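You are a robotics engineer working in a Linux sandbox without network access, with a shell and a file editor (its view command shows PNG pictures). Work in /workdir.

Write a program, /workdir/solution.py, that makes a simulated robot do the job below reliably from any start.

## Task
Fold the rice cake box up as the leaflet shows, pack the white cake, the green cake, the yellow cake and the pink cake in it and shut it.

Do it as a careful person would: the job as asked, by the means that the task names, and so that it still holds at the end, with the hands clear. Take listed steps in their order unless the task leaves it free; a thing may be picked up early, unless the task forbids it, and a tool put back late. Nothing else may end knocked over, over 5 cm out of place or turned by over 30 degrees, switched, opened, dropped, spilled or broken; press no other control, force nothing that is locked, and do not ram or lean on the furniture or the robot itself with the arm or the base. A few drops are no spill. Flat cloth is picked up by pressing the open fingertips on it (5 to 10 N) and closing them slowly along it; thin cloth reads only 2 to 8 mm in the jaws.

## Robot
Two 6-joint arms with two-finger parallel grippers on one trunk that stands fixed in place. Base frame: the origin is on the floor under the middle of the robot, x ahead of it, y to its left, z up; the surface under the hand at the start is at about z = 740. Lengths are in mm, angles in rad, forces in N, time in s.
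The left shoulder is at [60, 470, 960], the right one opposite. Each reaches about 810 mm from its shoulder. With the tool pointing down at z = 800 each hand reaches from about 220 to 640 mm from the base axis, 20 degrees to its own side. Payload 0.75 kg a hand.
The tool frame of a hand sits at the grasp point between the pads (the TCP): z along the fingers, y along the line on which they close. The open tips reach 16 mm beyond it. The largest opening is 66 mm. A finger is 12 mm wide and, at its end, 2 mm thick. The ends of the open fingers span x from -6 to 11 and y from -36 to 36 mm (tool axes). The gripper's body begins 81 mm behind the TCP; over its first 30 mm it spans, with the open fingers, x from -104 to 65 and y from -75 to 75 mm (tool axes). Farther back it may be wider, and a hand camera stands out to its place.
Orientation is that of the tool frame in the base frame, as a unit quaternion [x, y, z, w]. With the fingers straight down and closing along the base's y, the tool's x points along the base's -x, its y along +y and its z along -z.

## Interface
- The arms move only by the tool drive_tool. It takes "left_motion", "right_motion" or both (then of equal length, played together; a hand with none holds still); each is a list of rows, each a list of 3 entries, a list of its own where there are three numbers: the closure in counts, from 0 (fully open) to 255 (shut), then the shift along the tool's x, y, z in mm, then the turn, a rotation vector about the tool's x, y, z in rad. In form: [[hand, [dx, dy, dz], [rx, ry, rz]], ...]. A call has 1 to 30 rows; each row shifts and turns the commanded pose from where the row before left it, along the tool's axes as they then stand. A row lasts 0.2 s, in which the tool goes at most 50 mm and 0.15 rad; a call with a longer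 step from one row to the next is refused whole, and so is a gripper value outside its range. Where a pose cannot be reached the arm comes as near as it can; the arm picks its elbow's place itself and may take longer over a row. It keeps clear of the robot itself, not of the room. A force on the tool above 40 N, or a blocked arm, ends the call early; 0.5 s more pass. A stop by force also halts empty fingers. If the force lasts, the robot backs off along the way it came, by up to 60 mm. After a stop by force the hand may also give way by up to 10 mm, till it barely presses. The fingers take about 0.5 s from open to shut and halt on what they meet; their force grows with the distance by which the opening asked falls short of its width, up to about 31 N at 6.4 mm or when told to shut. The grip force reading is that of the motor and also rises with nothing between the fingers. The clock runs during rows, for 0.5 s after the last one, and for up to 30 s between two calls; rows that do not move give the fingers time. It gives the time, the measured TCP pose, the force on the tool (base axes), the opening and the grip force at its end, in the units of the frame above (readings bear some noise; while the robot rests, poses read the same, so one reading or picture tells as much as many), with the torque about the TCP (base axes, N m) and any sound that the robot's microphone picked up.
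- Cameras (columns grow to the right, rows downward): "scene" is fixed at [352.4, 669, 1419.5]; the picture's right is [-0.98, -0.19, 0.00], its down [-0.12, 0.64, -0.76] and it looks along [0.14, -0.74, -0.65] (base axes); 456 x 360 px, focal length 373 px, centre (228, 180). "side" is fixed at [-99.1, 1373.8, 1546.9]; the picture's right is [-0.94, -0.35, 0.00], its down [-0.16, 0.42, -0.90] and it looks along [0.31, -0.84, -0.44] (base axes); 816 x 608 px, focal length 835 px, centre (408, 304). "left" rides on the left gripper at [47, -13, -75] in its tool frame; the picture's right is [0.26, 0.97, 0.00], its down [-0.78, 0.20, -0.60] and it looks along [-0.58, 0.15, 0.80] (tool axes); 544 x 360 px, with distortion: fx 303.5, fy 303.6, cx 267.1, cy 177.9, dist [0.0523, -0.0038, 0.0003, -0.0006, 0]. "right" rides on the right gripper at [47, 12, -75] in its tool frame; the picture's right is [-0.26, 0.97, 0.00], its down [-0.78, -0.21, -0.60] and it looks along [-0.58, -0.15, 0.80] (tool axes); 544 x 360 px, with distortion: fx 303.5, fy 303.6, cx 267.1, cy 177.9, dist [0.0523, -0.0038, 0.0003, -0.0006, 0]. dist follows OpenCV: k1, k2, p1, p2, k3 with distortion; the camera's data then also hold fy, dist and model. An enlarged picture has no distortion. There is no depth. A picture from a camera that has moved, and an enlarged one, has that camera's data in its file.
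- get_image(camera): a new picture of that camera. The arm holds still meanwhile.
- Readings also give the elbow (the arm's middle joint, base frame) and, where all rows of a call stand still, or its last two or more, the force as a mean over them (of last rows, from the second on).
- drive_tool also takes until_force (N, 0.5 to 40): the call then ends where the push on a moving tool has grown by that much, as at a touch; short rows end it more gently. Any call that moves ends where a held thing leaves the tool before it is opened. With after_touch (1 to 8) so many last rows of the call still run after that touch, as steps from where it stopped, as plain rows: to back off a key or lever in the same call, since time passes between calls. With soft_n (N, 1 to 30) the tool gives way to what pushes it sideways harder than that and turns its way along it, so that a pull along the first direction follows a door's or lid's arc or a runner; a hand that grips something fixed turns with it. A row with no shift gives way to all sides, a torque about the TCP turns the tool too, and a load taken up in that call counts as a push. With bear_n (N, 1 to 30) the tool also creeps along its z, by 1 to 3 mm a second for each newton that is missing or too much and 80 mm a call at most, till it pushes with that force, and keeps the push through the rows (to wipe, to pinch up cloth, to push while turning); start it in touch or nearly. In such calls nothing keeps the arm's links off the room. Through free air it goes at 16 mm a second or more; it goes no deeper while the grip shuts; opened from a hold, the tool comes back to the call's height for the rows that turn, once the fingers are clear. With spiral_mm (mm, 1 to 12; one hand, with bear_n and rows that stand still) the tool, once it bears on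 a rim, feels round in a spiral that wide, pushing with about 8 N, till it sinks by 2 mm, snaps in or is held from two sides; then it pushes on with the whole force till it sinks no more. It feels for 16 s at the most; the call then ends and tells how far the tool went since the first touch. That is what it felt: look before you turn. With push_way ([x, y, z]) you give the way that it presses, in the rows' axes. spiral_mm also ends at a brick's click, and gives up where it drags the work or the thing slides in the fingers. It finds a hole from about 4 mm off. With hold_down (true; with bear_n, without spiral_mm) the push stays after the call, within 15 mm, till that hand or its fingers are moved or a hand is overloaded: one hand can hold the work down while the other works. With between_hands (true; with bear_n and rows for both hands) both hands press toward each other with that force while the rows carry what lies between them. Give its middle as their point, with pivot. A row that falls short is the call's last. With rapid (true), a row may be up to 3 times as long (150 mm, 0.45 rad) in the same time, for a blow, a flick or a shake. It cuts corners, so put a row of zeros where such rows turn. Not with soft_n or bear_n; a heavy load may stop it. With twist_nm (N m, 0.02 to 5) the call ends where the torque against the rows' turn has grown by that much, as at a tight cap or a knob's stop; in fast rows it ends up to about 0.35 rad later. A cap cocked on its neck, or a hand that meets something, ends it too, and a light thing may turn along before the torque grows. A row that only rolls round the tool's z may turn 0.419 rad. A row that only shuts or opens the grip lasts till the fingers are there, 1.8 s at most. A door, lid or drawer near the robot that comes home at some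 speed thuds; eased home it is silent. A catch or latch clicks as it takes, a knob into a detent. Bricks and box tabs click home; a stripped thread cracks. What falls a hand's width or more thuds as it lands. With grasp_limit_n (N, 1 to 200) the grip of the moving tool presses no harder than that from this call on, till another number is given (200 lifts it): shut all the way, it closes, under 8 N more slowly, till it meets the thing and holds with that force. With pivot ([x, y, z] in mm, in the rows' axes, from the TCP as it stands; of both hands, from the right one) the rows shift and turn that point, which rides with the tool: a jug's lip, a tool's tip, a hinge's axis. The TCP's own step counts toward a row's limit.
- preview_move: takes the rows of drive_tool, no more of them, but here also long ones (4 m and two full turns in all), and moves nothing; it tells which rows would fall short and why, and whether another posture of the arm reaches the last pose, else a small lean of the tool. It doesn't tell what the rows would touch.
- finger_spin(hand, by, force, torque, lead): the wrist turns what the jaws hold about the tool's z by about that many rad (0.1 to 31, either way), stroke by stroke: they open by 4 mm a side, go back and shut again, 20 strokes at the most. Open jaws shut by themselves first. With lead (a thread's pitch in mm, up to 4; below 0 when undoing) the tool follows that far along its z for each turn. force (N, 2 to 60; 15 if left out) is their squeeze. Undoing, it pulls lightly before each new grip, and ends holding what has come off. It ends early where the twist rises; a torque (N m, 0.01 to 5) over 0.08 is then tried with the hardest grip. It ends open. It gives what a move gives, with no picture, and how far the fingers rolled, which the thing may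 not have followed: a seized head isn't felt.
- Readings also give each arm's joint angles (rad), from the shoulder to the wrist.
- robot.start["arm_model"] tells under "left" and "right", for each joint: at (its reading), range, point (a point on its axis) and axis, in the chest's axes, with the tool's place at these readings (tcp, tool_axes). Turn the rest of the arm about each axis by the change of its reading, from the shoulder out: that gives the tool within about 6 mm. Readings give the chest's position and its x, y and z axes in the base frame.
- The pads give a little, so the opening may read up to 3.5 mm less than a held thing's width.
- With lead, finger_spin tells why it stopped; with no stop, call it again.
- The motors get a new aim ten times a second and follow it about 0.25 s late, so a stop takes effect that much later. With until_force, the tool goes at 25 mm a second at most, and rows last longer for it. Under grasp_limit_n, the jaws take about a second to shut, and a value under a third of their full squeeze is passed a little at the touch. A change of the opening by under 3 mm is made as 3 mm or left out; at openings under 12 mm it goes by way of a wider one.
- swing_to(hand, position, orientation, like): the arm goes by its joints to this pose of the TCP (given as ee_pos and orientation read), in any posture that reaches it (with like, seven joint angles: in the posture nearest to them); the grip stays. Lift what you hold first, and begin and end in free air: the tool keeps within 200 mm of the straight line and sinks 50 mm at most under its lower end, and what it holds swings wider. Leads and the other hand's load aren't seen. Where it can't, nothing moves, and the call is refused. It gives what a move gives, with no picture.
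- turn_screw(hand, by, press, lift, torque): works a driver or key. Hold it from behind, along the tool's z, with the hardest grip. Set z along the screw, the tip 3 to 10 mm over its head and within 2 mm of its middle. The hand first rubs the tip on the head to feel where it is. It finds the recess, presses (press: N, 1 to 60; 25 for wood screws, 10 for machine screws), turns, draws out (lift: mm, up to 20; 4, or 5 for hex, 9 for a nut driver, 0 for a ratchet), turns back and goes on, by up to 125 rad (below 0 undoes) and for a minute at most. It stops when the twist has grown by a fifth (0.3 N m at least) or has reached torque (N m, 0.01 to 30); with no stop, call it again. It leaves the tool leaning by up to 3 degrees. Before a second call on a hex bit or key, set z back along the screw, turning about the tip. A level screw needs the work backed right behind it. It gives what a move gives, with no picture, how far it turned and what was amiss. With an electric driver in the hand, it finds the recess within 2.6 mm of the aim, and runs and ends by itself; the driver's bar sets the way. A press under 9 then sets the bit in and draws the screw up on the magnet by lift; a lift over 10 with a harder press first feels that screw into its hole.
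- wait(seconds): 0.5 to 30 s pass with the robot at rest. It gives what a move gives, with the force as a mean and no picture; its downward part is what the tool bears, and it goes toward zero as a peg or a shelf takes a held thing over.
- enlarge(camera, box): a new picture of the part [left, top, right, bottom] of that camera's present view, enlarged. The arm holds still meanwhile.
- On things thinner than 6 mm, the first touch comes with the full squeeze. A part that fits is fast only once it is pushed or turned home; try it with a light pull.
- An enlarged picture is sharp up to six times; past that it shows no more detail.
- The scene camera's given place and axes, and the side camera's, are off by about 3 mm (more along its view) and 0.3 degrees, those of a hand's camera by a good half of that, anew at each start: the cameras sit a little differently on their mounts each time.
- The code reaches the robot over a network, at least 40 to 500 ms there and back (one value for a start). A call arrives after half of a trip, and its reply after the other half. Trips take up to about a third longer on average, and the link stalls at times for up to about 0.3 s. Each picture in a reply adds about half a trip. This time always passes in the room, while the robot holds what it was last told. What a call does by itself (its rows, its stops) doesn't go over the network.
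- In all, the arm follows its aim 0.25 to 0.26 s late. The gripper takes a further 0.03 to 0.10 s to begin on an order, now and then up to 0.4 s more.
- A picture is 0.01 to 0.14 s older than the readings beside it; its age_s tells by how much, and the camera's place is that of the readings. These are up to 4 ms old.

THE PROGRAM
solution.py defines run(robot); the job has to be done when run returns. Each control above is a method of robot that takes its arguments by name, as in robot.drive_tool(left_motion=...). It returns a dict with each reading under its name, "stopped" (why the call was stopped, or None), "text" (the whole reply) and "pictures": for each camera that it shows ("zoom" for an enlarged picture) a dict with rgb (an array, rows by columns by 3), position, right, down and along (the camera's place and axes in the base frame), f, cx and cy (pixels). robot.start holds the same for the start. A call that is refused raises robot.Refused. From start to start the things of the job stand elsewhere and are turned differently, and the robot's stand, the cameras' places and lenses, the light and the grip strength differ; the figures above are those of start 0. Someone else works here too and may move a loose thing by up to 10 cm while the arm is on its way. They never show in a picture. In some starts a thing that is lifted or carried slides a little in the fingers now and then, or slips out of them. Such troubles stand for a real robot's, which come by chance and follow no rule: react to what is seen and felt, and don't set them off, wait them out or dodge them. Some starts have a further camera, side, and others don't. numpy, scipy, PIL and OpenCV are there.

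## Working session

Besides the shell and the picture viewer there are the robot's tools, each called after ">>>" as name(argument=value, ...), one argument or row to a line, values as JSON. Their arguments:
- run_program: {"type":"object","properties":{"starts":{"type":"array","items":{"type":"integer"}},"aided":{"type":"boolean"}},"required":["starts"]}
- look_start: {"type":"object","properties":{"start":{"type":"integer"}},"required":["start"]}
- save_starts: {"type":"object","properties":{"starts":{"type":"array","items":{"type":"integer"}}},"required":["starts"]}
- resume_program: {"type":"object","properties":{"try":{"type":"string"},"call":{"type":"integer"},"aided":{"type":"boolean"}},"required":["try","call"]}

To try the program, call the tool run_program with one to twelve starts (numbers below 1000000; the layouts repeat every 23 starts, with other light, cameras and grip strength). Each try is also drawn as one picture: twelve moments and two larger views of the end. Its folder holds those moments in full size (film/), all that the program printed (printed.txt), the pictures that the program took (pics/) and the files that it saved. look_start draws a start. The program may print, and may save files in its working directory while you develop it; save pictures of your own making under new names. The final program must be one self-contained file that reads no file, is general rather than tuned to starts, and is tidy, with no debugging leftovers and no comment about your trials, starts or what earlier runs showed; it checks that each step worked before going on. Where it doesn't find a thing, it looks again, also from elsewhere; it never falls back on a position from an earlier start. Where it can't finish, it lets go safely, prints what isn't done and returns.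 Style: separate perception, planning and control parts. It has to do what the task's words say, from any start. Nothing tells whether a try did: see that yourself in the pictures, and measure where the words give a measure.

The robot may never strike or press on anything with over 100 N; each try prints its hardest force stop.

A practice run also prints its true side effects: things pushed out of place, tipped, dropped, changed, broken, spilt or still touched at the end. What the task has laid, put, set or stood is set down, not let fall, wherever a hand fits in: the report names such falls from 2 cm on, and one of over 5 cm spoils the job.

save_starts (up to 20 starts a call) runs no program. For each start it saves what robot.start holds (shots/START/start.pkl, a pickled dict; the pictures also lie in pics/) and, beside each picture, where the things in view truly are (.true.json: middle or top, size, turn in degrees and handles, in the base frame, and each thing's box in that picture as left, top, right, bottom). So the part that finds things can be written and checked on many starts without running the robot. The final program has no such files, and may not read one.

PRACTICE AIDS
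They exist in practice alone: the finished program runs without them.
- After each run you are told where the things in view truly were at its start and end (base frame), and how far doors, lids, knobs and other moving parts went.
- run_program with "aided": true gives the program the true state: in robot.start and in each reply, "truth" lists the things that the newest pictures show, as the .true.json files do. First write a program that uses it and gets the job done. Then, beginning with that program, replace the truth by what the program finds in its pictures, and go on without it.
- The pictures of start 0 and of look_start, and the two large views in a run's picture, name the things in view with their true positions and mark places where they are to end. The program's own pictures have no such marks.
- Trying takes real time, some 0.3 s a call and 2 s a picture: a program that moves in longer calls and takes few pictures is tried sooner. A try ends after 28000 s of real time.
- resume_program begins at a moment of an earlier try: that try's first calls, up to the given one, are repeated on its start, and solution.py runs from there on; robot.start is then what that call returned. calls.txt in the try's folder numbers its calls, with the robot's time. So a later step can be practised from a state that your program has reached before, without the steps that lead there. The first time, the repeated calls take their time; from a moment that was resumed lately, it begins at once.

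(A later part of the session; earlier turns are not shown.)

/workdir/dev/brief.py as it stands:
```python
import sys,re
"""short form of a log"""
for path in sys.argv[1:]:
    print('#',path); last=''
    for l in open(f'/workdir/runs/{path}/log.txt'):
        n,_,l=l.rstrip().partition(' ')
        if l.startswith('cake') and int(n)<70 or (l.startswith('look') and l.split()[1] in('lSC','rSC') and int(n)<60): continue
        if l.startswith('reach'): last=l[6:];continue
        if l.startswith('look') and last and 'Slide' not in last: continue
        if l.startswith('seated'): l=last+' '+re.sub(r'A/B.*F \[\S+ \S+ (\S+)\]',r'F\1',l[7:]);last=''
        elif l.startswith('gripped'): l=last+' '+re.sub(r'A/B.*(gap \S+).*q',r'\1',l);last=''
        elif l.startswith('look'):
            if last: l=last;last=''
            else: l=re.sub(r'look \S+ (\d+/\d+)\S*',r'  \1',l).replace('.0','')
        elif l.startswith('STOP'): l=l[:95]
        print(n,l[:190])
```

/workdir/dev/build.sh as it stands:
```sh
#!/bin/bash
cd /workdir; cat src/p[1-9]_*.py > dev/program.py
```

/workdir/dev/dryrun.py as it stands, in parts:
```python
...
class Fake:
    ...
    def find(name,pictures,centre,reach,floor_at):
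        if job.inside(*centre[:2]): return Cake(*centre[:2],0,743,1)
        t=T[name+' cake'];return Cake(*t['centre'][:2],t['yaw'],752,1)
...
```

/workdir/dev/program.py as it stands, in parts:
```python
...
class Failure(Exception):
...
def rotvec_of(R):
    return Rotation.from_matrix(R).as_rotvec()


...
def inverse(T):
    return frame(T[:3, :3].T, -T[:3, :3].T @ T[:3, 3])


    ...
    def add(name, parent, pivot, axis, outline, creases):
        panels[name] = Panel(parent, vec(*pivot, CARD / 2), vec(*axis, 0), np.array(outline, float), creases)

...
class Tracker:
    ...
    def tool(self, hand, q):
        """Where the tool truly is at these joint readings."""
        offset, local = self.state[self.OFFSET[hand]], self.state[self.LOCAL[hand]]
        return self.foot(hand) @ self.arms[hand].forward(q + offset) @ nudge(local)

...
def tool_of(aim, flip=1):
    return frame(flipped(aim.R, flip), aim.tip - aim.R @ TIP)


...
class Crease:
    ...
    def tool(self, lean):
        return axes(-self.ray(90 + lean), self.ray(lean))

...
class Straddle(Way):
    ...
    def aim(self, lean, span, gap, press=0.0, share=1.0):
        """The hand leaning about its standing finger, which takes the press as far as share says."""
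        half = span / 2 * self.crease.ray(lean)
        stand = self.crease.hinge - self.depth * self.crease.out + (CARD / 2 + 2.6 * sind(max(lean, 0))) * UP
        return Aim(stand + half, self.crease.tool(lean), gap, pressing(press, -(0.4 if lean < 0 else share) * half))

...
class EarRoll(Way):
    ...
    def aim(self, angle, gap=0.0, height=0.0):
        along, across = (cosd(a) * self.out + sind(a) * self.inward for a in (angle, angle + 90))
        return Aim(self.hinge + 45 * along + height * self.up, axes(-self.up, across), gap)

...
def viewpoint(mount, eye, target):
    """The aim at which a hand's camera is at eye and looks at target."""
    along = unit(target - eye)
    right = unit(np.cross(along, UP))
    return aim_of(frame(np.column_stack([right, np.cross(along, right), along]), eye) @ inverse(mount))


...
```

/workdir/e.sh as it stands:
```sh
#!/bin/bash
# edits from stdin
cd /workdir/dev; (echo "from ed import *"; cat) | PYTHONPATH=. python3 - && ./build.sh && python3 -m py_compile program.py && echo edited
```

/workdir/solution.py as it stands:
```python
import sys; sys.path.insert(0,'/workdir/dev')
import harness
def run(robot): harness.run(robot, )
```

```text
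truly, at the end (base frame, mm): rice cake box middle [417.0, 81.0, 741.0], turned -32.0 degrees; white cake middle [406.0, 131.0, 758.0], turned -33.0 degrees; rice cake box inside top [418.0, 83.0, 743.0], turned -32.0 degrees; green cake middle [373.0, 78.0, 758.0], turned -32.0 degrees; yellow cake middle [464.0, 94.0, 758.0], turned -122.0 degrees; pink cake middle [431.0, 40.0, 758.0], turned 57.0 degrees; cake board middle [351.0, -219.0, 746.0], turned 165.0 degrees; rice cake box wall top middle [375.0, 15.0, 791.0], turned to 81.3 degrees (shut 90.0, open 0.0); rice cake box right front ear middle [424.0, -15.0, 766.0], turned to 89.6 degrees (shut 90.0, open 0.0); rice cake box left back ear middle [409.0, 179.0, 766.0], turned to 89.6 degrees (shut 90.0, open 0.0); rice cake box front wall middle [374.0, 12.0, 766.0], turned to 89.5 degrees (shut 90.0, open 0.0); rice cake box inner wall middle [377.0, 18.0, 767.0], turned to 97.8 degrees (shut 90.0, open 0.0); rice cake box lid flap middle [379.0, 21.0, 764.0], turned to 87.2 degrees (shut 90.0, open 0.0); rice cake box left lid wing middle [349.0, 128.0, 768.0], turned to 87.9 degrees (shut 90.0, open 0.0); rice cake box left front ear middle [327.0, 45.0, 766.0], turned to 89.6 degrees (shut 90.0, open 0.0); rice cake box left side middle [344.0, 127.0, 766.0], turned to 90.0 degrees (shut 90.0, open 0.0)
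truly, parts that move: rice cake box right side turns from 90 (shut) to 0 (open) degrees: 0 at the start, -0.2 to 144.8 on the way, 89.5 at the end; rice cake box back wall turns from 90 (shut) to 0 (open) degrees: -0 at the start, -6.8 to 90.6 on the way, 89.5 at the end; rice cake box right back ear turns from 90 (shut) to 0 (open) degrees: 0 at the start, -24.8 to 161.3 on the way, 89.6 at the end; rice cake box front wall turns from 90 (shut) to 0 (open) degrees: -0 at the start, -0.1 to 90.5 on the way, 89.5 at the end; rice cake box right front ear turns from 90 (shut) to 0 (open) degrees: -0 at the start, -23.3 to 158.8 on the way, 89.6 at the end; rice cake box left side turns from 90 (shut) to 0 (open) degrees: 0 at the start, -0.2 to 145.1 on the way, 90 at the end; rice cake box left back ear turns from 90 (shut) to 0 (open) degrees: 0 at the start, -24.5 to 159.1 on the way, 89.6 at the end; rice cake box lid turns from 90 (shut) to 0 (open) degrees: 0 at the start, -1.8 to 93 on the way, 93 at the end
END

start 147: the program ran to its end; ended at 1312 s after 789 calls; force stops 1, the hardest at 40 N; side effects: none; picture: runs/098_start147/film.png
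truly, at the start (base frame, mm): rice cake box middle [269.0, 150.0, 741.0], turned -108.0 degrees; white cake middle [475.0, -230.0, 767.0], turned 82.0 degrees; rice cake box inside top [271.0, 149.0, 743.0], turned -108.0 degrees; green cake middle [485.0, -134.0, 767.0], turned 90.0 degrees; yellow cake middle [379.0, -220.0, 767.0], turned 78.0 degrees; pink cake middle [389.0, -124.0, 767.0], turned 86.0 degrees; cake board middle [432.0, -177.0, 746.0], turned 84.0 degrees; rice cake box right lid wing middle [439.0, -10.0, 741.0], turned to 0.0 degrees (shut 90.0, open 0.0); rice cake box right side middle [236.0, 44.0, 741.0], turned to 0.0 degrees (shut 90.0, open 0.0); rice cake box right back ear middle [336.0, 12.0, 741.0], turned to 0.0 degrees (shut 90.0, open 0.0); rice cake box back wall middle [371.0, 118.0, 741.0], turned to -0.0 degrees (shut 90.0, open 0.0); rice cake box front wall middle [168.0, 182.0, 741.0], turned to -0.0 degrees (shut 90.0, open 0.0); rice cake box right front ear middle [133.0, 76.0, 741.0], turned to -0.0 degrees (shut 90.0, open 0.0); rice cake box wall top middle [141.0, 190.0, 741.0], turned to -0.0 degrees (shut 90.0, open 0.0); rice cake box left side middle [303.0, 256.0, 741.0], turned to 0.0 degrees (shut 90.0, open 0.0); rice cake box inner wall middle [115.0, 199.0, 741.0], turned to -0.0 degrees (shut 90.0, open 0.0)
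truly, at the end (base frame, mm): rice cake box middle [332.0, 77.0, 741.0], turned -29.0 degrees; white cake middle [321.0, 130.0, 758.0], turned -116.0 degrees; rice cake box inside top [333.0, 79.0, 743.0], turned -29.0 degrees; green cake middle [292.0, 71.0, 758.0], turned 153.0 degrees; yellow cake middle [379.0, 90.0, 758.0], turned -122.0 degrees; pink cake middle [352.0, 38.0, 758.0], turned 151.0 degrees; cake board middle [432.0, -177.0, 746.0], turned 84.0 degrees; rice cake box wall top middle [294.0, 9.0, 791.0], turned to 81.4 degrees (shut 90.0, open 0.0); rice cake box left back ear middle [319.0, 174.0, 766.0], turned to 89.4 degrees (shut 90.0, open 0.0); rice cake box front wall middle [292.0, 6.0, 766.0], turned to 89.5 degrees (shut 90.0, open 0.0); rice cake box lid flap middle [298.0, 16.0, 773.0], turned to 87.8 degrees (shut 90.0, open 0.0); rice cake box inner wall middle [296.0, 12.0, 767.0], turned to 97.7 degrees (shut 90.0, open 0.0); rice cake box back wall middle [373.0, 149.0, 766.0], turned to 87.4 degrees (shut 90.0, open 0.0); rice cake box left lid wing middle [263.0, 120.0, 773.0], turned to 92.6 degrees (shut 90.0, open 0.0); rice cake box left front ear middle [244.0, 37.0, 766.0], turned to 89.6 degrees (shut 90.0, open 0.0); rice cake box left side middle [257.0, 119.0, 766.0], turned to 89.5 degrees (shut 90.0, open 0.0)
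truly, parts that move: rice cake box right lid wing turns from 90 (shut) to 0 (open) degrees: 0 at the start, 0 to 170.6 on the way, 93 at the end; rice cake box right side turns from 90 (shut) to 0 (open) degrees: 0 at the start, 0 to 147.7 on the way, 89.5 at the end; rice cake box right back ear turns from 90 (shut) to 0 (open) degrees: 0 at the start, -26.8 to 162.3 on the way, 89.8 at the end; rice cake box back wall turns from 90 (shut) to 0 (open) degrees: -0 at the start, -5.3 to 90.5 on the way, 87.4 at the end; rice cake box front wall turns from 90 (shut) to 0 (open) degrees: -0 at the start, -0.1 to 90.5 on the way, 89.5 at the end; rice cake box right front ear turns from 90 (shut) to 0 (open) degrees: -0 at the start, -26.1 to 151.5 on the way, 89.6 at the end; rice cake box wall top turns from 90 (shut) to 0 (open) degrees: -0 at the start, -0 to 97.3 on the way, 81.4 at the end; rice cake box left side turns from 90 (shut) to 0 (open) degrees: 0 at the start, -0.2 to 146.7 on the way, 89.5 at the end
END

start 148: the program ran to its end; ended at 1491 s after 755 calls; force stops 2, the hardest at 40 N; side effects: none; picture: runs/098_start148/film.png
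truly, at the start (base frame, mm): rice cake box middle [405.0, 295.0, 741.0], turned -65.0 degrees; white cake middle [529.0, -86.0, 767.0], turned 143.0 degrees; rice cake box inside top [406.0, 296.0, 743.0], turned -65.0 degrees; green cake middle [451.0, -30.0, 767.0], turned 151.0 degrees; yellow cake middle [474.0, -164.0, 767.0], turned 139.0 degrees; pink cake middle [396.0, -109.0, 767.0], turned 147.0 degrees; rice cake box right front ear middle [354.0, 149.0, 741.0], turned to -0.0 degrees (shut 90.0, open 0.0); rice cake box front wall middle [308.0, 250.0, 741.0], turned to -0.0 degrees (shut 90.0, open 0.0); rice cake box right side middle [452.0, 194.0, 741.0], turned to 0.0 degrees (shut 90.0, open 0.0); rice cake box wall top middle [283.0, 238.0, 741.0], turned to -0.0 degrees (shut 90.0, open 0.0); rice cake box inner wall middle [258.0, 227.0, 741.0], turned to 0.0 degrees (shut 90.0, open 0.0); cake board middle [462.0, -97.0, 746.0], turned 145.0 degrees; rice cake box right back ear middle [547.0, 239.0, 741.0], turned to 0.0 degrees (shut 90.0, open 0.0); rice cake box left front ear middle [260.0, 350.0, 741.0], turned to -0.0 degrees (shut 90.0, open 0.0); rice cake box back wall middle [501.0, 340.0, 741.0], turned to -0.0 degrees (shut 90.0, open 0.0); rice cake box left side middle [358.0, 396.0, 741.0], turned to 0.0 degrees (shut 90.0, open 0.0)
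truly, at the end (base frame, mm): rice cake box middle [313.0, 123.0, 741.0], turned -23.0 degrees; white cake middle [296.0, 171.0, 758.0], turned 158.0 degrees; rice cake box inside top [314.0, 125.0, 743.0], turned -23.0 degrees; green cake middle [267.0, 112.0, 758.0], turned 157.0 degrees; yellow cake middle [355.0, 141.0, 758.0], turned -111.0 degrees; pink cake middle [333.0, 85.0, 758.0], turned 157.0 degrees; rice cake box left back ear middle [289.0, 219.0, 766.0], turned to 89.4 degrees (shut 90.0, open 0.0); rice cake box back wall middle [345.0, 199.0, 766.0], turned to 87.4 degrees (shut 90.0, open 0.0); rice cake box left lid wing middle [239.0, 159.0, 773.0], turned to 89.0 degrees (shut 90.0, open 0.0); rice cake box lid middle [316.0, 130.0, 791.0], turned to 91.9 degrees (shut 90.0, open 0.0); rice cake box left side middle [233.0, 157.0, 766.0], turned to 89.5 degrees (shut 90.0, open 0.0); rice cake box right back ear middle [398.0, 172.0, 766.0], turned to 89.4 degrees (shut 90.0, open 0.0); rice cake box wall top middle [282.0, 51.0, 791.0], turned to 80.1 degrees (shut 90.0, open 0.0); rice cake box right front ear middle [335.0, 29.0, 766.0], turned to 89.6 degrees (shut 90.0, open 0.0); cake board middle [462.0, -97.0, 746.0], turned 145.0 degrees; rice cake box front wall middle [281.0, 48.0, 766.0], turned to 89.5 degrees (shut 90.0, open 0.0)
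truly, parts that move: rice cake box right front ear turns from 90 (shut) to 0 (open) degrees: -0 at the start, -27.5 to 161.8 on the way, 89.6 at the end; rice cake box front wall turns from 90 (shut) to 0 (open) degrees: -0 at the start, -0.1 to 90.5 on the way, 89.5 at the end; rice cake box right side turns from 90 (shut) to 0 (open) degrees: 0 at the start, 0 to 148.4 on the way, 89.5 at the end; rice cake box wall top turns from 90 (shut) to 0 (open) degrees: -0 at the start, -0 to 98.2 on the way, 80.1 at the end; rice cake box inner wall turns from 90 (shut) to 0 (open) degrees: 0 at the start, -0.1 to 111.7 on the way, 99 at the end; rice cake box right back ear turns from 90 (shut) to 0 (open) degrees: 0 at the start, -28 to 161.6 on the way, 89.4 at the end; rice cake box left front ear turns from 90 (shut) to 0 (open) degrees: -0 at the start, -65.3 to 152.7 on the way, 89.6 at the end; rice cake box back wall turns from 90 (shut) to 0 (open) degrees: -0 at the start, -5.5 to 90.5 on the way, 87.4 at the end
END

start 149: the program ran to its end; ended at 1723 s after 981 calls; force stops 2, the hardest at 40 N; side effects: none; picture: runs/098_start149/film.png
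truly, at the start (base frame, mm): rice cake box middle [291.0, 197.0, 741.0], turned -69.0 degrees; white cake middle [419.0, -182.0, 767.0], turned 32.0 degrees; rice cake box inside top [292.0, 197.0, 743.0], turned -69.0 degrees; green cake middle [499.0, -128.0, 767.0], turned 40.0 degrees; yellow cake middle [365.0, -102.0, 767.0], turned 28.0 degrees; pink cake middle [445.0, -48.0, 767.0], turned 36.0 degrees; rice cake box back wall middle [390.0, 234.0, 741.0], turned to -0.0 degrees (shut 90.0, open 0.0); rice cake box lid middle [484.0, 270.0, 741.0], turned to 0.0 degrees (shut 90.0, open 0.0); rice cake box right back ear middle [429.0, 130.0, 741.0], turned to 0.0 degrees (shut 90.0, open 0.0); rice cake box right lid wing middle [523.0, 177.0, 741.0], turned to 0.0 degrees (shut 90.0, open 0.0); rice cake box left back ear middle [350.0, 338.0, 741.0], turned to 0.0 degrees (shut 90.0, open 0.0); rice cake box left lid wing middle [452.0, 365.0, 741.0], turned to 0.0 degrees (shut 90.0, open 0.0); rice cake box right side middle [330.0, 93.0, 741.0], turned to 0.0 degrees (shut 90.0, open 0.0); rice cake box lid flap middle [575.0, 304.0, 741.0], turned to 0.0 degrees (shut 90.0, open 0.0); rice cake box left side middle [251.0, 301.0, 741.0], turned to 0.0 degrees (shut 90.0, open 0.0); rice cake box front wall middle [191.0, 159.0, 741.0], turned to -0.0 degrees (shut 90.0, open 0.0)
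truly, at the end (base frame, mm): rice cake box middle [334.0, 130.0, 741.0], turned -24.0 degrees; white cake middle [318.0, 176.0, 758.0], turned 157.0 degrees; green cake middle [288.0, 116.0, 758.0], turned -23.0 degrees; yellow cake middle [380.0, 147.0, 758.0], turned -24.0 degrees; pink cake middle [354.0, 89.0, 758.0], turned 67.0 degrees; rice cake box left back ear middle [311.0, 226.0, 766.0], turned to 89.4 degrees (shut 90.0, open 0.0); rice cake box back wall middle [367.0, 206.0, 766.0], turned to 87.3 degrees (shut 90.0, open 0.0); rice cake box left lid wing middle [260.0, 167.0, 773.0], turned to 88.1 degrees (shut 90.0, open 0.0); rice cake box lid middle [337.0, 136.0, 792.0], turned to 91.4 degrees (shut 90.0, open 0.0); rice cake box left side middle [254.0, 165.0, 766.0], turned to 89.5 degrees (shut 90.0, open 0.0); cake board middle [432.0, -115.0, 746.0], turned 34.0 degrees; rice cake box wall top middle [302.0, 58.0, 791.0], turned to 81.2 degrees (shut 90.0, open 0.0); rice cake box right front ear middle [355.0, 35.0, 766.0], turned to 89.6 degrees (shut 90.0, open 0.0); rice cake box front wall middle [301.0, 55.0, 766.0], turned to 89.5 degrees (shut 90.0, open 0.0); rice cake box lid flap middle [305.0, 66.0, 774.0], turned to 88.0 degrees (shut 90.0, open 0.0); rice cake box inner wall middle [303.0, 62.0, 767.0], turned to 97.8 degrees (shut 90.0, open 0.0)
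truly, parts that move: rice cake box back wall turns from 90 (shut) to 0 (open) degrees: -0 at the start, -10.3 to 90.6 on the way, 87.3 at the end; rice cake box lid turns from 90 (shut) to 0 (open) degrees: 0 at the start, -1.7 to 92.2 on the way, 91.4 at the end; rice cake box right back ear turns from 90 (shut) to 0 (open) degrees: 0 at the start, -27.8 to 160.1 on the way, 89.4 at the end; rice cake box right lid wing turns from 90 (shut) to 0 (open) degrees: 0 at the start, 0 to 155.2 on the way, 87.8 at the end; rice cake box left back ear turns from 90 (shut) to 0 (open) degrees: 0 at the start, -54.7 to 160.4 on the way, 89.4 at the end; rice cake box left lid wing turns from 90 (shut) to 0 (open) degrees: 0 at the start, 0 to 162.2 on the way, 88.1 at the end; rice cake box right side turns from 90 (shut) to 0 (open) degrees: 0 at the start, -0.1 to 146.3 on the way, 89.5 at the end; rice cake box lid flap turns from 90 (shut) to 0 (open) degrees: 0 at the start, 0 to 141.1 on the way, 88 at the end
END
```

```bash
cd /workdir; cp dev/program.py dev/solution_098.py; python3 dev/brief.py 098 | cut -c1-420
```

```text
# 098Traceback (most recent call last):
  File "/workdir/dev/brief.py", line 5, in <module>
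    for l in open(f'/workdir/runs/{path}/log.txt'):
             ~~~~^^^^^^^^^^^^^^^^^^^^^^^^^^^^^^^^^
FileNotFoundError: [Errno 2] No such file or directory: '/workdir/runs/098/log.txt'
```

```bash
cd /workdir; python3 dev/brief.py $(cd runs; ls -d 098*) | cut -c1-300 | head -120
```

```text
# 098_start137
0 ===== 0 finding the blank t=0 cpu=0
0   456/570 [336 202 16.5]
49 ===== 1 prying up the left back ear t=149 cpu=12
57 Straddle m=18 l+1+1 0 d=4 lift=0 F22.2 q [19, 29, 113, 6, 39, -57]
62 pry 50 -4:61/5/18 12:59/7/14 22:59/6/17 30:57/8/15 38:56/6/19
66   336/371 [342 198 21.3] err[-2 4 0] beL=13(13)
66 ===== 2 prying up the left back ear's root t=185 cpu=15
66 route [342 198 21.3] -> [370 394 21.3] 15 0s
69 Slide m=22 l+1+1
77   340/404 [370 371 12.8] err[-3 5 -0]
77 route [370 371 12.8] -> [353 270 12.8] 19 0s
80 Slide m=22 l+1+1
88   342/362 [362 273 17.8] err[-2 5 -0]
94 Straddle m=16 l+1+1 0 d=12 lift=0 F18.4 q [9, 26, 118, 8, 33, 22]
99 pry 50 -4:60/6/22 12:59/12/20 22:58/6/24 30:57/5/28 38:56/6/27
103   305/338 [370 268 22] err[-2 5 0] sL=15(14)
103 ===== 3 raising the left side t=241 cpu=23
103 route [370 268 22.0] -> [370 240 22.0] 3 0s
106 Slide m=22 l+1+1
114   348/408 [373 246 23.8] err[-2 4 -0]
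120 Straddle m=7 l+1+1 15 d=13 lift=0 F14.1 q [22, 19, 133, 8, 25, 40]
129 fold 89 -3:57/8/14 6:56/4/20 15:55/6/23 24:53/7/24 33:52/8/22 38:50/5/23 38:44/5/13 38:44/5/22 38:44/5/18
133   320/357 [383 232 26] err[-2 3 0] sL=30(30)
133 route [383 232 26.0] -> [369 204 26.0] 3 0s
136 Slide m=22 l+1+1
144   318/367 [372 210 28.5] err[-2 3 1]
150 Straddle m=14 l+1+1 30 d=18 lift=0 F17.3 q [30, 21, 130, 7, 26, 55]
157 fold 146 -3:58/7/18 6:53/7/17 15:46/4/21 24:36/0/22 33=24/0/29 38=13/0/23 38=10/4/20
158 STOP stopped in row 2 (left hand): the force on the tool passed its limit at 40 N (the readings
163   236/292 [388 189 29.3] err[-2 3 0] sL=70(68) feL=-4(-1) beL=7(8)
163 route [388 189 29.3] -> [374 189 29.3] 2 0s
166 Slide m=22 l+1+1
174   298/330 [373 181 29.9] err[-2 3 -0]
180 Straddle m=22 l+1+1 69 d=43 lift=0 F8.1 q [37, 26, 119, 3, 34, 68]
187 fold 160 0:55/2/11 9=46/1/16 18=42/5/24 27:34/2/13 27=26/9/23 27:24/8/19 27:20/7/18
188 STOP stopped in row 2 (left hand): the force on the tool passed its limit at 40 N (the readings
193   268/288 [394 162 31] err[-2 3 -0] sL=81(80)
193 route [394 162 31] -> [352 176 -5.0] 7 1s
196 Slide m=22 l+1+1
199  gripped l gap 1.8 [35, 20, 123, 11, 28, 60] 32.7
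205   263/268 [353 171 -5.2] err[-2 4 -0]
211 Straddle m=22 l+1+1 82 d=51 lift=0 F14.9 q [37, 29, 113, 2, 37, 32]
219 fold 159 0:54/5/12 9=48/5/20 18:42/6/19 26:38/6/21 26:35/10/25 26:27/5/16 26:26/9/26 26:25/7/18
220 STOP stopped in row 4 (left hand): the force on the tool passed its limit at 40 N (the readings
225   270/294 [353 153 -3.8] err[-2 3 0] sL=88(86) feL=-12(-12) beL=-9(-8)
225 ===== 4 prying up the right back ear t=394 cpu=48
225 route [353 153 -3.8] -> [353 181 -3.8] 3 1s
228 Slide m=22 l+1+1
231  gripped l gap 1.8 [35, 24, 114, 7, 40, 29] 33.5
237   276/307 [362 175 -3.1] err[-3 3 -0]
243 Straddle m=11 l+1+1 0 d=4 lift=0 F22.8 q [44, 63, 43, 4, 75, -50]
250 pry 50 -4:62/6/24 -3:62/5/24 -2:61/9/24 12:60/7/21 22:60/5/21 30:59/10/25 38:58/7/23
254   232/279 [341 165 6.7] err[-2 4 -0] beR=14(14)
254 ===== 5 prying up the right back ear's root t=433 cpu=53
260 Straddle m=22 l-1+1 0 d=12 lift=0 F24.1 q [45, 58, 53, 3, 70, 53]
265 pry 34 -4:64/6/26 -3:60/1/26 12:58/8/22 22:57/5/22 30:38/0/21
269   258/294 [341 175 3.7] err[-2 4 -0] sR=4(6)
275 Straddle m=22 l-1+1 4 d=12 lift=0 F26.4 q [45, 56, 57, 3, 68, 50]
280 pry 50 -4:61/6/26 12:56/8/24 22:54/5/23 30:53/8/26 38:52/4/22
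284   240/308 [344 187 -0.3] err[-2 3 -0] sR=8(11) beR=17(16)
284 ===== 6 raising the right side t=476 cpu=57
290 Straddle m=17 l-1+1 9 d=12 lift=0 F27.4 q [53, 44, 83, 3, 55, 55]
299 fold 78 -3:60/5/27 6:58/7/21 15:57/9/15 24:56/4/18 33:52/8/19 38:52/5/22 38:50/8/18 38:50/7/22 38:50/8/23
303   273/321 [345 196 -2] err[-2 4 0] sR=25(27)
309 Straddle m=16 l-1+1 25 d=16 lift=0 F24.4 q [52, 42, 86, 3, 54, 52]
317 fold 144 -3:61/6/25 6:56/6/18 15:50/6/15 24:45/6/17 33:35/0/18 38=24/0/25 38=13/0/24 38=10/0/19
321   250/360 [345 202 -2.8] err[-2 4 0] sR=62(63) beR=16(8)
327 Straddle m=15 l-1+1 62 d=38 lift=0 F21.8 q [49, 37, 96, 5, 46, 47]
335 fold 159 0:55/1/22 9=46/0/18 18=37/5/18 27=28/3/20 36=21/8/22 38:16/8/21 38=16/7/20 38=16/8/19
339   313/378 [346 212 -4.8] err[-2 3 0] sR=80(81) feR=-5(-3)
345 Straddle m=13 l-1+1 81 d=51 lift=0 F19.9 q [47, 34, 101, 5, 44, 43]
353 fold 159 0:53/2/18 9=46/5/17 18:39/6/16 26:36/6/16 26:28/7/17 26=26/7/17 26=25/7/20 26=25/6/19
357   316/375 [348 227 -6.2] err[-2 3 -0] sR=85(86) feR=-10(-9) beR=-4(-4)
357 ===== 7 folding in the left front ear t=574 cpu=67
357 route [348 227 -6.2] -> [418 283 54] 11 0s
360 Slide m=22 l+1+1
363  gripped l gap 1.8 [24, 19, 124, 11, 35, 12] 33.5
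369   355/406 [428 277 54] err[-1 4 -0] sL=84(84)
376 EarRoll m=22 l+1+1 gripped l gap 1.8 [47, 14, 133, 1, 26, -89] 32.7
382   306/358 [428 286 58] err[-2 3 0] feL=88(83)
382 ===== 8 folding in the right front ear t=614 cpu=70
388 EarRoll m=22 l+1+1 gripped l gap 1.8 [40, 47, 69, 5, 68, 107] 33.1
394   281/330 [441 289 51] err[-2 3 -0] feL=86(83) feR=82(81)
394 ===== 9 folding in the left back ear t=636 cpu=72
394 route [441 289 51] -> [427 289 57] 2 1s
397 Slide m=22 l+1+1
400  gripped l gap 1.8 [19, 17, 129, 10, 27, 65] 32.7
406   368/400 [435 287 57] err[-2 3 -0] sL=80(80)
412 EarRoll m=22 l-1+1 gripped l gap 1.8 [0, 19, 125, 15, 28, 57] 32.7
418   327/362 [430 286 53] err[-2 3 0] beL=83(84)
424 EarRoll m=22 l-1+1 gripped l gap 1.8 [10, 21, 118, 11, 33, -25] 33.0
430   345/372 [415 280 44] err[-2 3 0] beL=87(87)
430 ===== 10 folding in the right back ear t=682 cpu=77
430 route [415 280 44] -> [401 266 50] 2 1s
433 Slide m=22 l-1+1
436  gripped l gap 1.8 [30, 44, 77, 2, 64, 76] 33.0
442   361/406 [403 264 50] err[-3 4 -0]
449 EarRoll m=22 l-1+1 gripped l gap 1.8 [19, 49, 66, 3, 69, -115] 32.7
455   292/319 [411 232 65] err[-2 4 0] beR=81(77)
461 EarRoll m=22 l-1+1 gripped l gap 1.8 [22, 39, 85, 4, 61, -12] 33.3
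467   269/304 [413 227 68] err[-3 3 -0] beR=87(86)
467 ===== 11 raising the front wall t=739 cpu=81
467 route [413 227 68] -> [399 171 38] 6 1s
470 Slide m=22 l-1+1
473  gripped l gap 1.8 [38, 16, 131, -3, 23, -68] 33.0
479   312/354 [403 165 39] err[-2 3 -0]
479 route [403 165 39] -> [392 199 34] 7 4s
483 Slide m=22 l-1+1
486  gripped l gap 1.8 [42, 57, 50, 3, 78, 81] 32.6
492   338/367 [391 200 34] err[-3 3 0] sR=83(84)
498 FrontCurl m=6 l+1+1 r+1+1 gripped l gap 1.8 [30, 16, 130, 14, 24, 56] 32.9
503   315/357 [393 199 34] err[-3 4 0] sL=89(89) sR=81(84)
517   742/846 [387 198 35] err[-3 4 0] F=46(46) T=48(48) I=2(2)
517 ===== 12 locking the inner wall t=830 cpu=90
517 route [387 198 35] -> [359 142 41] 5 1s
520 Slide m=22 l+1+1
523  gripped l gap 1.8 [34, 19, 125, 6, 34, 68] 33.4
529   288/293 [366 144 41] err[-3 3 -0] sR=82(86) feR=79(83) beR=88(85)
535 FrontTuck m=19 l+1+1 r+1+1 gripped l gap 1.8 [44, 21, 120, 4, 36, 85] 32.9Traceback (most recent call last):
  File "/workdir/dev/brief.py", line 16, in <module>
    print(n,l[:190])
    ~~~~~^^^^^^^^^^^
BrokenPipeError: [Errno 32] Broken pipe
```

```bash
cd /workdir; cat > dev/stats.py <<'E'
import sys,glob,re,collections
for d in sorted(sum([glob.glob(f'/workdir/runs/{a}_*') for a in sys.argv[1:]],[])):
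    step=0;att=collections.Counter();ev=[]
    for l in open(d+'/log.txt'):
        w=l.split()
        if w[1]=='=====': step=int(w[2])
        elif w[1]=='reach' and w[2]!='Slide':
            att[step]+=1
            m=float(w[3][2:])
            if m<3: ev.append(f'{step}:m{m:.0f}')
        elif w[1]=='STOP': ev.append(f'{step}:'+('F' if 'force on' in l else 'slip' if 'held thing' in l else 'blk' if 'block' in l else l[l.find('):')+2:][:30]))
        elif w[1] in('LOST','EXAM','RIGHT','NOT'): ev.append(f'{step}:{w[1]}')
        elif w[1] in('TROUBLE','GIVEN'): ev.append(f'{step}:'+' '.join(w[1:]))
        elif w[1]=='cake' and 'none' in l: ev.append(f'{step}:no-{w[2]}{w[3]}/{w[4]}')
    print(d.split('/')[-1][:3]+d[-3:],' '.join(f'{s}x{n}' for s,n in att.items() if n>{3:4,6:4,14:3,15:3,16:2}.get(s,1)),'|',' '.join(ev))
E
python3 dev/stats.py 098 097
```

```text
097127 9x3 10x3 | 3:F 6:slip 12:slip 18:no-white5/110 18:EXAM 19:EXAM 19:EXAM 20:no-yellow5/110 20:no-yellow5/110 20:EXAM 20:RIGHT 20:no-yellow5/110 20:no-yellow5/110 20:no-white3/25 20:no-green3/25 20:EXAM 21:no-pink5/110 21:EXAM 21:RIGHT 21:no-pink5/110 21:no-pink5/110 21:no-white3/25 21:no-green3/25 21:no-yellow3/25 21:EXAM
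097128 7x2 9x3 10x2 | 7:F 18:EXAM 19:no-green5/110 19:EXAM 19:RIGHT 19:no-white3/25 19:EXAM 20:no-yellow5/110 20:no-green3/25 20:EXAM 21:EXAM
097130 9x3 10x2 | 1:LOST 2:LOST 3:F 6:F 6:F 12:slip 18:EXAM 18:RIGHT 18:no-white5/110 18:EXAM 18:RIGHT 18:no-white5/110 18:EXAM 19:no-green5/110 19:EXAM 19:RIGHT 19:no-green5/110 19:no-green5/110 19:no-white3/25 19:EXAM 20:EXAM 20:RIGHT 20:no-yellow5/110 20:no-white3/25 20:no-green3/25 20:EXAM 20:RIGHT 20:no-yellow5/110 20:no-white3/25 20:no-green3/25 20:EXAM 20:RIGHT 20:no-yellow5/110 20:no-white3/25 20:no-green3/25 20:EXAM 20:RIGHT 20:no-yellow5/110 20:no-white3/25 20:no-green3/25 20:EXAM 20:RIGHT 20:no-yellow5/110 20:no-white3/25 20:no-green3/25 20:EXAM 20:RIGHT 20:no-yellow5/110 20:no-white3/25 20:no-green3/25 20:EXAM 20:RIGHT 20:no-yellow5/110 20:no-white3/25 20:no-green3/25 20:EXAM 20:RIGHT 20:TROUBLE the yellow cake does not get into the box 20:no-yellow5/110 20:no-white3/25 20:no-green3/25 20:EXAM 20:RIGHT 20:no-yellow5/110 20:no-white3/25 20:no-green3/25 20:EXAM 20:RIGHT 20:no-yellow5/110 20:no-white3/25 20:no-green3/25 20:EXAM 21:EXAM
097132 9x3 10x2 | 2:LOST 3:F 3:slip 3:slip 3:F 12:slip 15:F 18:slip 18:no-white5/110 18:EXAM 18:EXAM 18:RIGHT 18:EXAM 19:no-green1/40 19:no-green1/40 19:no-green1/40 19:no-green5/110 19:EXAM 19:RIGHT 19:no-green5/110 19:EXAM 19:RIGHT 19:slip 19:no-green5/110 19:EXAM 19:RIGHT 19:no-green5/110 19:no-green5/110 19:no-white3/25 19:EXAM 19:RIGHT 19:no-green5/110 19:no-white3/25 19:EXAM 20:EXAM 20:RIGHT 20:EXAM 20:RIGHT 20:EXAM 20:RIGHT 20:EXAM 20:RIGHT 20:EXAM 20:RIGHT 20:EXAM 20:RIGHT 20:LOST 20:LOST 20:LOST 20:LOST 20:LOST 20:LOST 20:TROUBLE the box cannot be found 20:LOST 20:LOST 20:LOST 20:LOST 20:LOST 20:LOST 20:TROUBLE the box cannot be found 20:GIVEN UP the box cannot be found
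097133 9x2 10x2 11x2 | 6:slip 6:F 12:slip 15:F 18:no-white5/110 18:EXAM 18:EXAM 18:TROUBLE the white cake cannot be found 18:EXAM 18:EXAM 18:TROUBLE the white cake cannot be found 18:GIVEN UP the white cake cannot be found
097134 3x5 9x2 10x2 | 3:F 3:F 3:F 6:F 18:LOST 18:EXAM 18:EXAM 18:EXAM 18:RIGHT 18:no-white5/110 18:EXAM 19:no-green5/110 19:no-green5/110 19:EXAM 19:RIGHT 19:no-green5/110 19:no-white3/25 19:EXAM 20:no-yellow1/40 20:no-yellow1/40 20:no-yellow1/40 20:no-yellow5/110 20:EXAM 20:RIGHT 20:no-yellow5/110 20:no-white3/25 20:no-green3/25 20:EXAM 20:no-yellow1/40 21:no-pink5/110 21:EXAM
097136 9x3 10x2 | 18:EXAM 18:RIGHT 18:no-white5/110 18:EXAM 19:no-green5/110 19:no-green5/110 19:EXAM 19:RIGHT 19:no-green5/110 19:no-green5/110 19:no-white3/25 19:EXAM 19:RIGHT 19:no-green5/110 19:no-green5/110 19:no-white3/25 19:EXAM 20:no-yellow5/110 20:EXAM 20:RIGHT 20:no-yellow5/110 20:no-yellow5/110 20:no-white3/25 20:no-green3/25 20:EXAM 21:EXAM 21:RIGHT 21:no-pink5/110 21:no-pink5/110 21:no-white3/25 21:no-green3/25 21:no-yellow3/25 21:EXAM
098137 5x2 9x2 10x2 | 3:F 3:F 3:F 19:EXAM
098138 8x2 9x2 10x3 | 6:F 6:F 8:LOST 10:LOST
098139 9x2 10x2 11x2 16x3 | 3:F
098140 4x2 9x2 10x2 | 6:slip 6:slip 12:slip
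098141 9x2 10x4 16x3 | 3:F 10:LOST 18:slip 18:EXAM
098142 9x2 10x2 | 3:F 3:F 3:F 3:LOST 6:F 10:LOST 12:slip 14:F
098143 9x2 10x2 | 6:slip 18:no-white1/40 18:no-white1/40 18:slip 18:no-white5/110 18:EXAM 21:no-pink1/40
098144 9x2 10x2 | 20:slip 20:no-yellow5/110 20:EXAM
098146 2x2 9x2 10x2 16x3 | 12:slip 14:slip
098147 2x2 5x2 9x2 10x2 | 1:LOST 14:F
098148 8x2 9x2 10x3 | 3:F 6:F 8:LOST 10:LOST 12:slip
098149 4x2 9x3 10x2 | 3:F 6:F 9:LOST 20:slip 20:no-yellow5/110 20:EXAM 20:EXAM 20:EXAM 20:RIGHT 20:no-yellow5/110 20:EXAM 20:RIGHT 20:no-yellow5/110 20:EXAM
```

```bash
cd /workdir; python3 - <<'E'
import ast,re,collections
src=open('dev/program.py').read();t=ast.parse(src)
names=collections.Counter(re.findall(r'[A-Za-z_]\w*',src))
defs=set()
for n in ast.walk(t):
    if isinstance(n,(ast.FunctionDef,ast.ClassDef)): defs.add(n.name)
    elif isinstance(n,ast.Name) and isinstance(n.ctx,ast.Store): defs.add(n.id)
    elif isinstance(n,ast.Attribute) and isinstance(n.ctx,ast.Store): defs.add(n.attr)
    elif isinstance(n,ast.alias): defs.add((n.asname or n.name).split('.')[0])
print('used once:',[d for d in defs if names[d]<2])
loads=set(n.attr for n in ast.walk(t) if isinstance(n,ast.Attribute) and isinstance(n.ctx,ast.Load))|set(n.id for n in ast.walk(t) if isinstance(n,ast.Name) and isinstance(n.ctx,ast.Load))
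print('never loaded:',[d for d in defs if d not in loads])
for f in ast.walk(t):
    if isinstance(f,ast.FunctionDef):
        used={n.id for n in ast.walk(f) if isinstance(n,ast.Name) and isinstance(n.ctx,ast.Load)}
        un=[a.arg for a in f.args.args if a.arg not in used and a.arg not in('self','cls')]
        un+=[n.id for n in ast.walk(f) if isinstance(n,ast.Name) and isinstance(n.ctx,ast.Store) and n.id not in used and n.id!='_']
        if un: print(f.name,f.lineno,un)
print('long',[(i+1,len(l)) for i,l in enumerate(src.split('\n')) if len(l)>125])
print(len(src.split('\n')))
E
grep -nE "open\(|pickle|truth|print\(|import |#" dev/program.py | grep -v "# ====" | cut -c1-170; sed -n 1,32p dev/program.py
```

```text
used once: ['__doc__', 'run']
never loaded: ['__doc__', 'run', '_']
ways 1238 ['angles']
ways 1316 ['angles']
on_board 2171 ['x', 'y']
attempt 2260 ['count']
attempt 2359 ['count']
attempt 2532 ['count']
long [(1978, 126)]
2600
8:import itertools
9:import re
10:from collections import namedtuple
11:from contextlib import contextmanager, suppress
12:from functools import partial
14:import cv2
15:import numpy as np
16:from scipy import ndimage
17:from scipy.spatial import cKDTree
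18:from scipy.spatial.transform import Rotation
32:# Geometry
125:# Model of the box: rigid panels on hinges
260:# Model of the arms
328:# Perception
950:# Planning: the ways to work the box, in its own frame
1399:# Planning: postures, room to work in, and free moves
1627:# Control
1928:# The job
2144:    # ---- finding things ----------------------------------------------------------------
2235:    # ---- folding -----------------------------------------------------------------------
2390:    # ---- packing -----------------------------------------------------------------------
2529:    # ---- shutting ----------------------------------------------------------------------
2597:            print(f"Given up: {trouble}. Not done: {', '.join(what for what, _, _ in steps[number:])}.")
2599:    print("The box is folded, packed and shut.")
"""Folds the rice cake box, packs the four cakes into it and shuts the lid.

Lengths are in mm, forces in N and angles in degrees, except joint angles, which are in rad.
The box frame has u towards the lid, v to the left of that and z up from the table.

Parts: models of the box and the arms, perception, planning, control, and the job itself.
"""
import itertools
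import re
from collections import namedtuple
from contextlib import contextmanager, suppress
from functools import partial

import cv2
import numpy as np
from scipy import ndimage
from scipy.spatial import cKDTree
from scipy.spatial.transform import Rotation

TABLE = 740.0
HANDS = ("left", "right")
CAKES = ("white", "green", "yellow", "pink")
CAKE_SIZE = (49.0, 49.0, 30.0)
BOARD_THICKNESS = 12.0


class Failure(Exception):
    """A step that cannot be done."""


# ======================================================================================
# Geometry
```

```bash
cd /workdir; sed -n 1978p dev/program.py; sed -n 1,130p src/p4_control.py; sed -n 166,235p src/p4_control.py
```

```text
        if np.linalg.norm(tool[:3, 3] - tool_of(aim)[:3, 3]) > 35 or np.linalg.norm(rotvec_of(aim.R.T @ tool[:3, :3])) > 0.25:


# ======================================================================================
# Control
# ======================================================================================

STIFFNESS = vec(43, 265, 227, 10, 37, 10) * 1000
FRICTION = vec(5, 11, 10, 4, 3, 6) / 1000
FULL_SQUEEZE, FIRM, SHOULDER = 200, 11.0, 1
Servo = namedtuple("Servo", "q lead command gap load")


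class Stopped(Exception):
    """A move that ended early."""


class OutOfReach(Stopped):
    """A move that the arm could not follow all the way."""


class Link:
    """The robot's controls and its latest readings."""

    def __init__(self, robot):
        self.robot, self.reading, self.clicks = robot, robot.start, 0

    def call(self, name, **arguments):
        try:
            reply = getattr(self.robot, name)(**arguments)
        except self.robot.Refused as refusal:
            raise Stopped(refusal) from refusal
        if "left_ee_pos" in reply:
            self.reading = reply
        self.clicks += sum(line.count("click") for line in reply["text"].splitlines() if line.startswith("heard"))
        return reply

    def joints(self, hand):
        return np.array(self.reading[hand + "_joint angles"])[JOINTS]

    def pose(self, hand):
        return frame(Rotation.from_quat(self.reading[hand + "_orientation"]).as_matrix(), self.reading[hand + "_ee_pos"])


def capped(v, length):
    return v * min(1, length / (np.linalg.norm(v) + 1e-9))


def between(a, b, share):
    R = a.R @ rotation(rotvec_of(a.R.T @ b.R) * share)
    return Aim(a.tip + (b.tip - a.tip) * share, R, a.gap + (b.gap - a.gap) * share, a.load + (b.load - a.load) * share)


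class Hand:
    """One arm. Its aims are given in the frame of its work and hold for where the tool truly is.

    The joints are soft, so the command leads the aim by the joints' friction, their sag, and as
    much as they yield under the load that the aim asks for. In a firm press the shoulder's friction
    is not led, as that would make the press swing.
    """

    def __init__(self, name, link, tracker):
        self.name, self.link, self.tracker, self.arm = name, link, tracker, tracker.arms[name]
        self.frame, self.flip, self.sag = np.eye(4), 1, np.zeros(6)
        self.servo = self.at_rest(OPEN)

    def at_rest(self, gap):
        """The servo after a stop, when the measured pose has become the commanded one."""
        return Servo(self.link.joints(self.name), np.zeros(6), self.link.pose(self.name), gap, np.zeros(6))

    @property
    def gap(self):
        return self.link.reading[self.name + "_finger_gap"]

    @property
    def squeeze(self):
        return self.link.reading[self.name + "_grip_force"]

    @property
    def force(self):
        return np.array(self.link.reading[self.name + "_wrist_force"])

    @property
    def tool(self):
        return self.tracker.tool(self.name, self.link.joints(self.name))

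    def in_work(self, tool, gap, load=np.zeros(6)):
        return carried(Aim(apply(tool, TIP), flipped(tool[:3, :3], self.flip), gap, load), inverse(self.frame))

    @property
    def aim(self):
        return self.in_work(self.tracker.tool(self.name, self.servo.q), self.servo.gap, self.servo.load)

    def readings(self, aim, bend=None):
        tool = self.frame @ tool_of(aim, self.flip)
        return self.tracker.readings(self.name, tool, bend or (1 if self.servo.q[4] >= 0 else -1))

    def rows_for(self, a, b, step, spin, ramp):
        """How many rows it takes from one aim to the next."""
        joints = np.abs(self.readings(b) - self.readings(a)).max()
        return int(np.ceil(max(np.linalg.norm(b.tip - a.tip) / step, np.linalg.norm(rotvec_of(a.R.T @ b.R)) / spin,
                               np.linalg.norm((b.load - a.load)[:3]) / ramp, min(8, joints / 0.22), 1) - 1e-3))

    def row(self, servo, aim, steady):
        """The row that takes the servo on to this aim, and the servo after it."""
        q, load = self.readings(aim), carried(aim, self.frame).load
        lead = servo.lead if steady else np.clip(servo.lead + 3 * (q - servo.q), -FRICTION, FRICTION)
        if -load[2] > FIRM:
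            lead = lead * (np.arange(6) != SHOULDER)
        tool, points, directions = self.arm.chain(q + self.tracker.state[Tracker.OFFSET[self.name]])
        torque = np.cross(directions, apply(tool, TIP) - points) @ load[:3] + directions @ load[3:]
        move = inverse(servo.command) @ self.arm.forward(q + lead - self.sag + torque / STIFFNESS)
        shift, spin = capped(move[:3, 3], 49.5), capped(rotvec_of(move[:3, :3]), 0.149)
        closure = int(round(np.clip(255 * (1 - aim.gap / OPEN), 0, 255)))
        return ([closure, shift.tolist(), spin.tolist()],
                Servo(q, lead, servo.command @ frame(rotation(spin), shift), aim.gap, load))

    def go(self, *aims, **options):
        drive({self: aims}, **options)

    def ask(self, gap):
        """Makes the next move ask for this opening from its first row on."""
        self.servo = self.servo._replace(gap=gap)

    def grip(self, gap, rows=3, **options):
        self.ask(gap)
        self.go(self.aim, hold=rows - 1, **options)

    def holds(self, *widths):
        return any(-6 < self.gap - width < 3 for width in widths)



def subdivide(paths, step, spin, ramp):
    """The paths in rows of equal count, no row going or turning or pressing on by more than is given."""
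    rows, last = {hand: [] for hand in paths}, {hand: hand.aim for hand in paths}
    for aims in zip(*paths.values()):
        aims = dict(zip(paths, aims))
        count = max(hand.rows_for(last[hand], aim, step, spin, ramp) for hand, aim in aims.items())
        for hand, aim in aims.items():
            rows[hand] += [between(last[hand], aim, (i + 1) / count) for i in range(count)]
        last = aims
    return rows


def drive(paths, step=30.0, spin=0.12, ramp=2.5, hold=0, learn=0.0, steady=False, laden=False, **options):
    """Takes one hand or both through their aims; raises Stopped where they are kept from it.

    learn is the share of the joints' final error that counts as sag from then on. The card leaving
    the fingers ends the move only if it is laden.
    """
    pending = {hand: aims + aims[-1:] * hold for hand, aims in subdivide(paths, step, spin, ramp).items()}
    link = next(iter(paths)).link
    while all(pending.values()):
        motions = {}
        for hand, aims in pending.items():
            rows = motions[hand.name + "_motion"] = []
            for aim in aims[:30]:
                row, hand.servo = hand.row(hand.servo, aim, steady)
                rows.append(row)
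        reply = link.call("drive_tool", **motions, **options)
        done, stop = len(rows), reply["stopped"] or ("out of reach" if "out of reach" in reply["text"] else None)
        if stop:
            for hand in paths:
                hand.servo = hand.at_rest(hand.servo.gap if "held thing left" in stop else min(hand.gap, hand.servo.gap))
            row = re.search(r"row (\d+)", stop)
            if laden or "held thing left" not in stop or not row:
                raise Stopped(stop) if reply["stopped"] else OutOfReach(stop)
            done = max(int(row.group(1)) - 1, 1)
        pending = {hand: aims[done:] for hand, aims in pending.items()}
    for hand in paths:
        hand.sag = np.clip(hand.sag + learn * (link.joints(hand.name) - hand.servo.q), -0.08, 0.08)


class Stroke:
    """Plays a Straddle. The squeeze is kept up by asking for a narrower opening at every push."""

    NARROWER = 3.3

    def __init__(self, hand, way, ease):
        self.hand, self.way, self.lean, self.ask = hand, way, way.level, OPEN
        self.wanted = self.press = max(16.0, (28.0 if way.angle < 45 else 23.0) - ease)

    def seat(self):
        hand, way = self.hand, self.way
        if way.hooked:
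            span = way.span
            hand.go(shifted(way.hook(way.HOOK, OPEN, way.lift + 10), way.wide), learn=0.8)
            hand.go(shifted(way.hook(way.HOOK, OPEN, 5), way.wide), step=12, learn=0.8)
            hand.go(shifted(way.hook(way.HOOK, OPEN), way.wide / 2), way.hook(way.HOOK, span + 6), step=4, hold=1)
            hand.ask(span)
            hand.go(*[way.hook(lean, span + more)._replace(gap=span) for lean, more in ((10, 4), (7, 1), (3, 0))],
                    step=4, grasp_limit_n=7)
        else:
            span = OPEN
            hand.go(way.over(way.lift + way.edge + 10), learn=0.8)
            hand.go(way.over(max(way.edge - 12, 8)), shifted(way.aim(way.level, span, span), 8 * UP), step=15, learn=0.8)
        hand.go(way.aim(way.level, span, span), way.aim(way.level, span, span, self.press), step=4, ramp=5)

    def push(self, lean, span, ask, squeeze, share=1.0, wait=1, **options):
        self.lean, self.ask = lean, ask
```

```bash
cd /workdir; ./e.sh <<'E'
sub(p5,'''        aim, tool = viewpoint(self.eyes.mounts[hand.name], eye, target), hand.tool
        if np.linalg.norm(tool[:3, 3] - tool_of(aim)[:3, 3]) > 35 or np.linalg.norm(rotvec_of(aim.R.T @ tool[:3, :3])) > 0.25:
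''','''        aim = viewpoint(self.eyes.mounts[hand.name], eye, target)
        move = inverse(tool_of(aim)) @ hand.tool
        if np.linalg.norm(move[:3, 3]) > 35 or np.linalg.norm(rotvec_of(move[:3, :3])) > 0.25:
''')
E
grep -n "^def tool_of" -A6 src/*.py; grep -n "^def flipped" -A4 src/*.py; cp dev/program.py solution.py; cp dev/program.py dev/solution_099.py; cp -r src src_ctx18
```

```text
edited
src/p3_planning.py:37:def tool_of(aim, flip=1):
src/p3_planning.py-38-    return frame(flipped(aim.R, flip), aim.tip - aim.R @ TIP)
src/p3_planning.py-39-
src/p3_planning.py-40-
src/p3_planning.py-41-def ray(angle):
src/p3_planning.py-42-    """A direction in the u-z plane, counted from the front upwards."""
src/p3_planning.py-43-    return vec(-cosd(angle), sind(angle))
src/p3_planning.py:29:def flipped(R, flip):
src/p3_planning.py-30-    return R * vec(flip, flip, 1)
src/p3_planning.py-31-
src/p3_planning.py-32-
src/p3_planning.py-33-def aim_of(tool):
```

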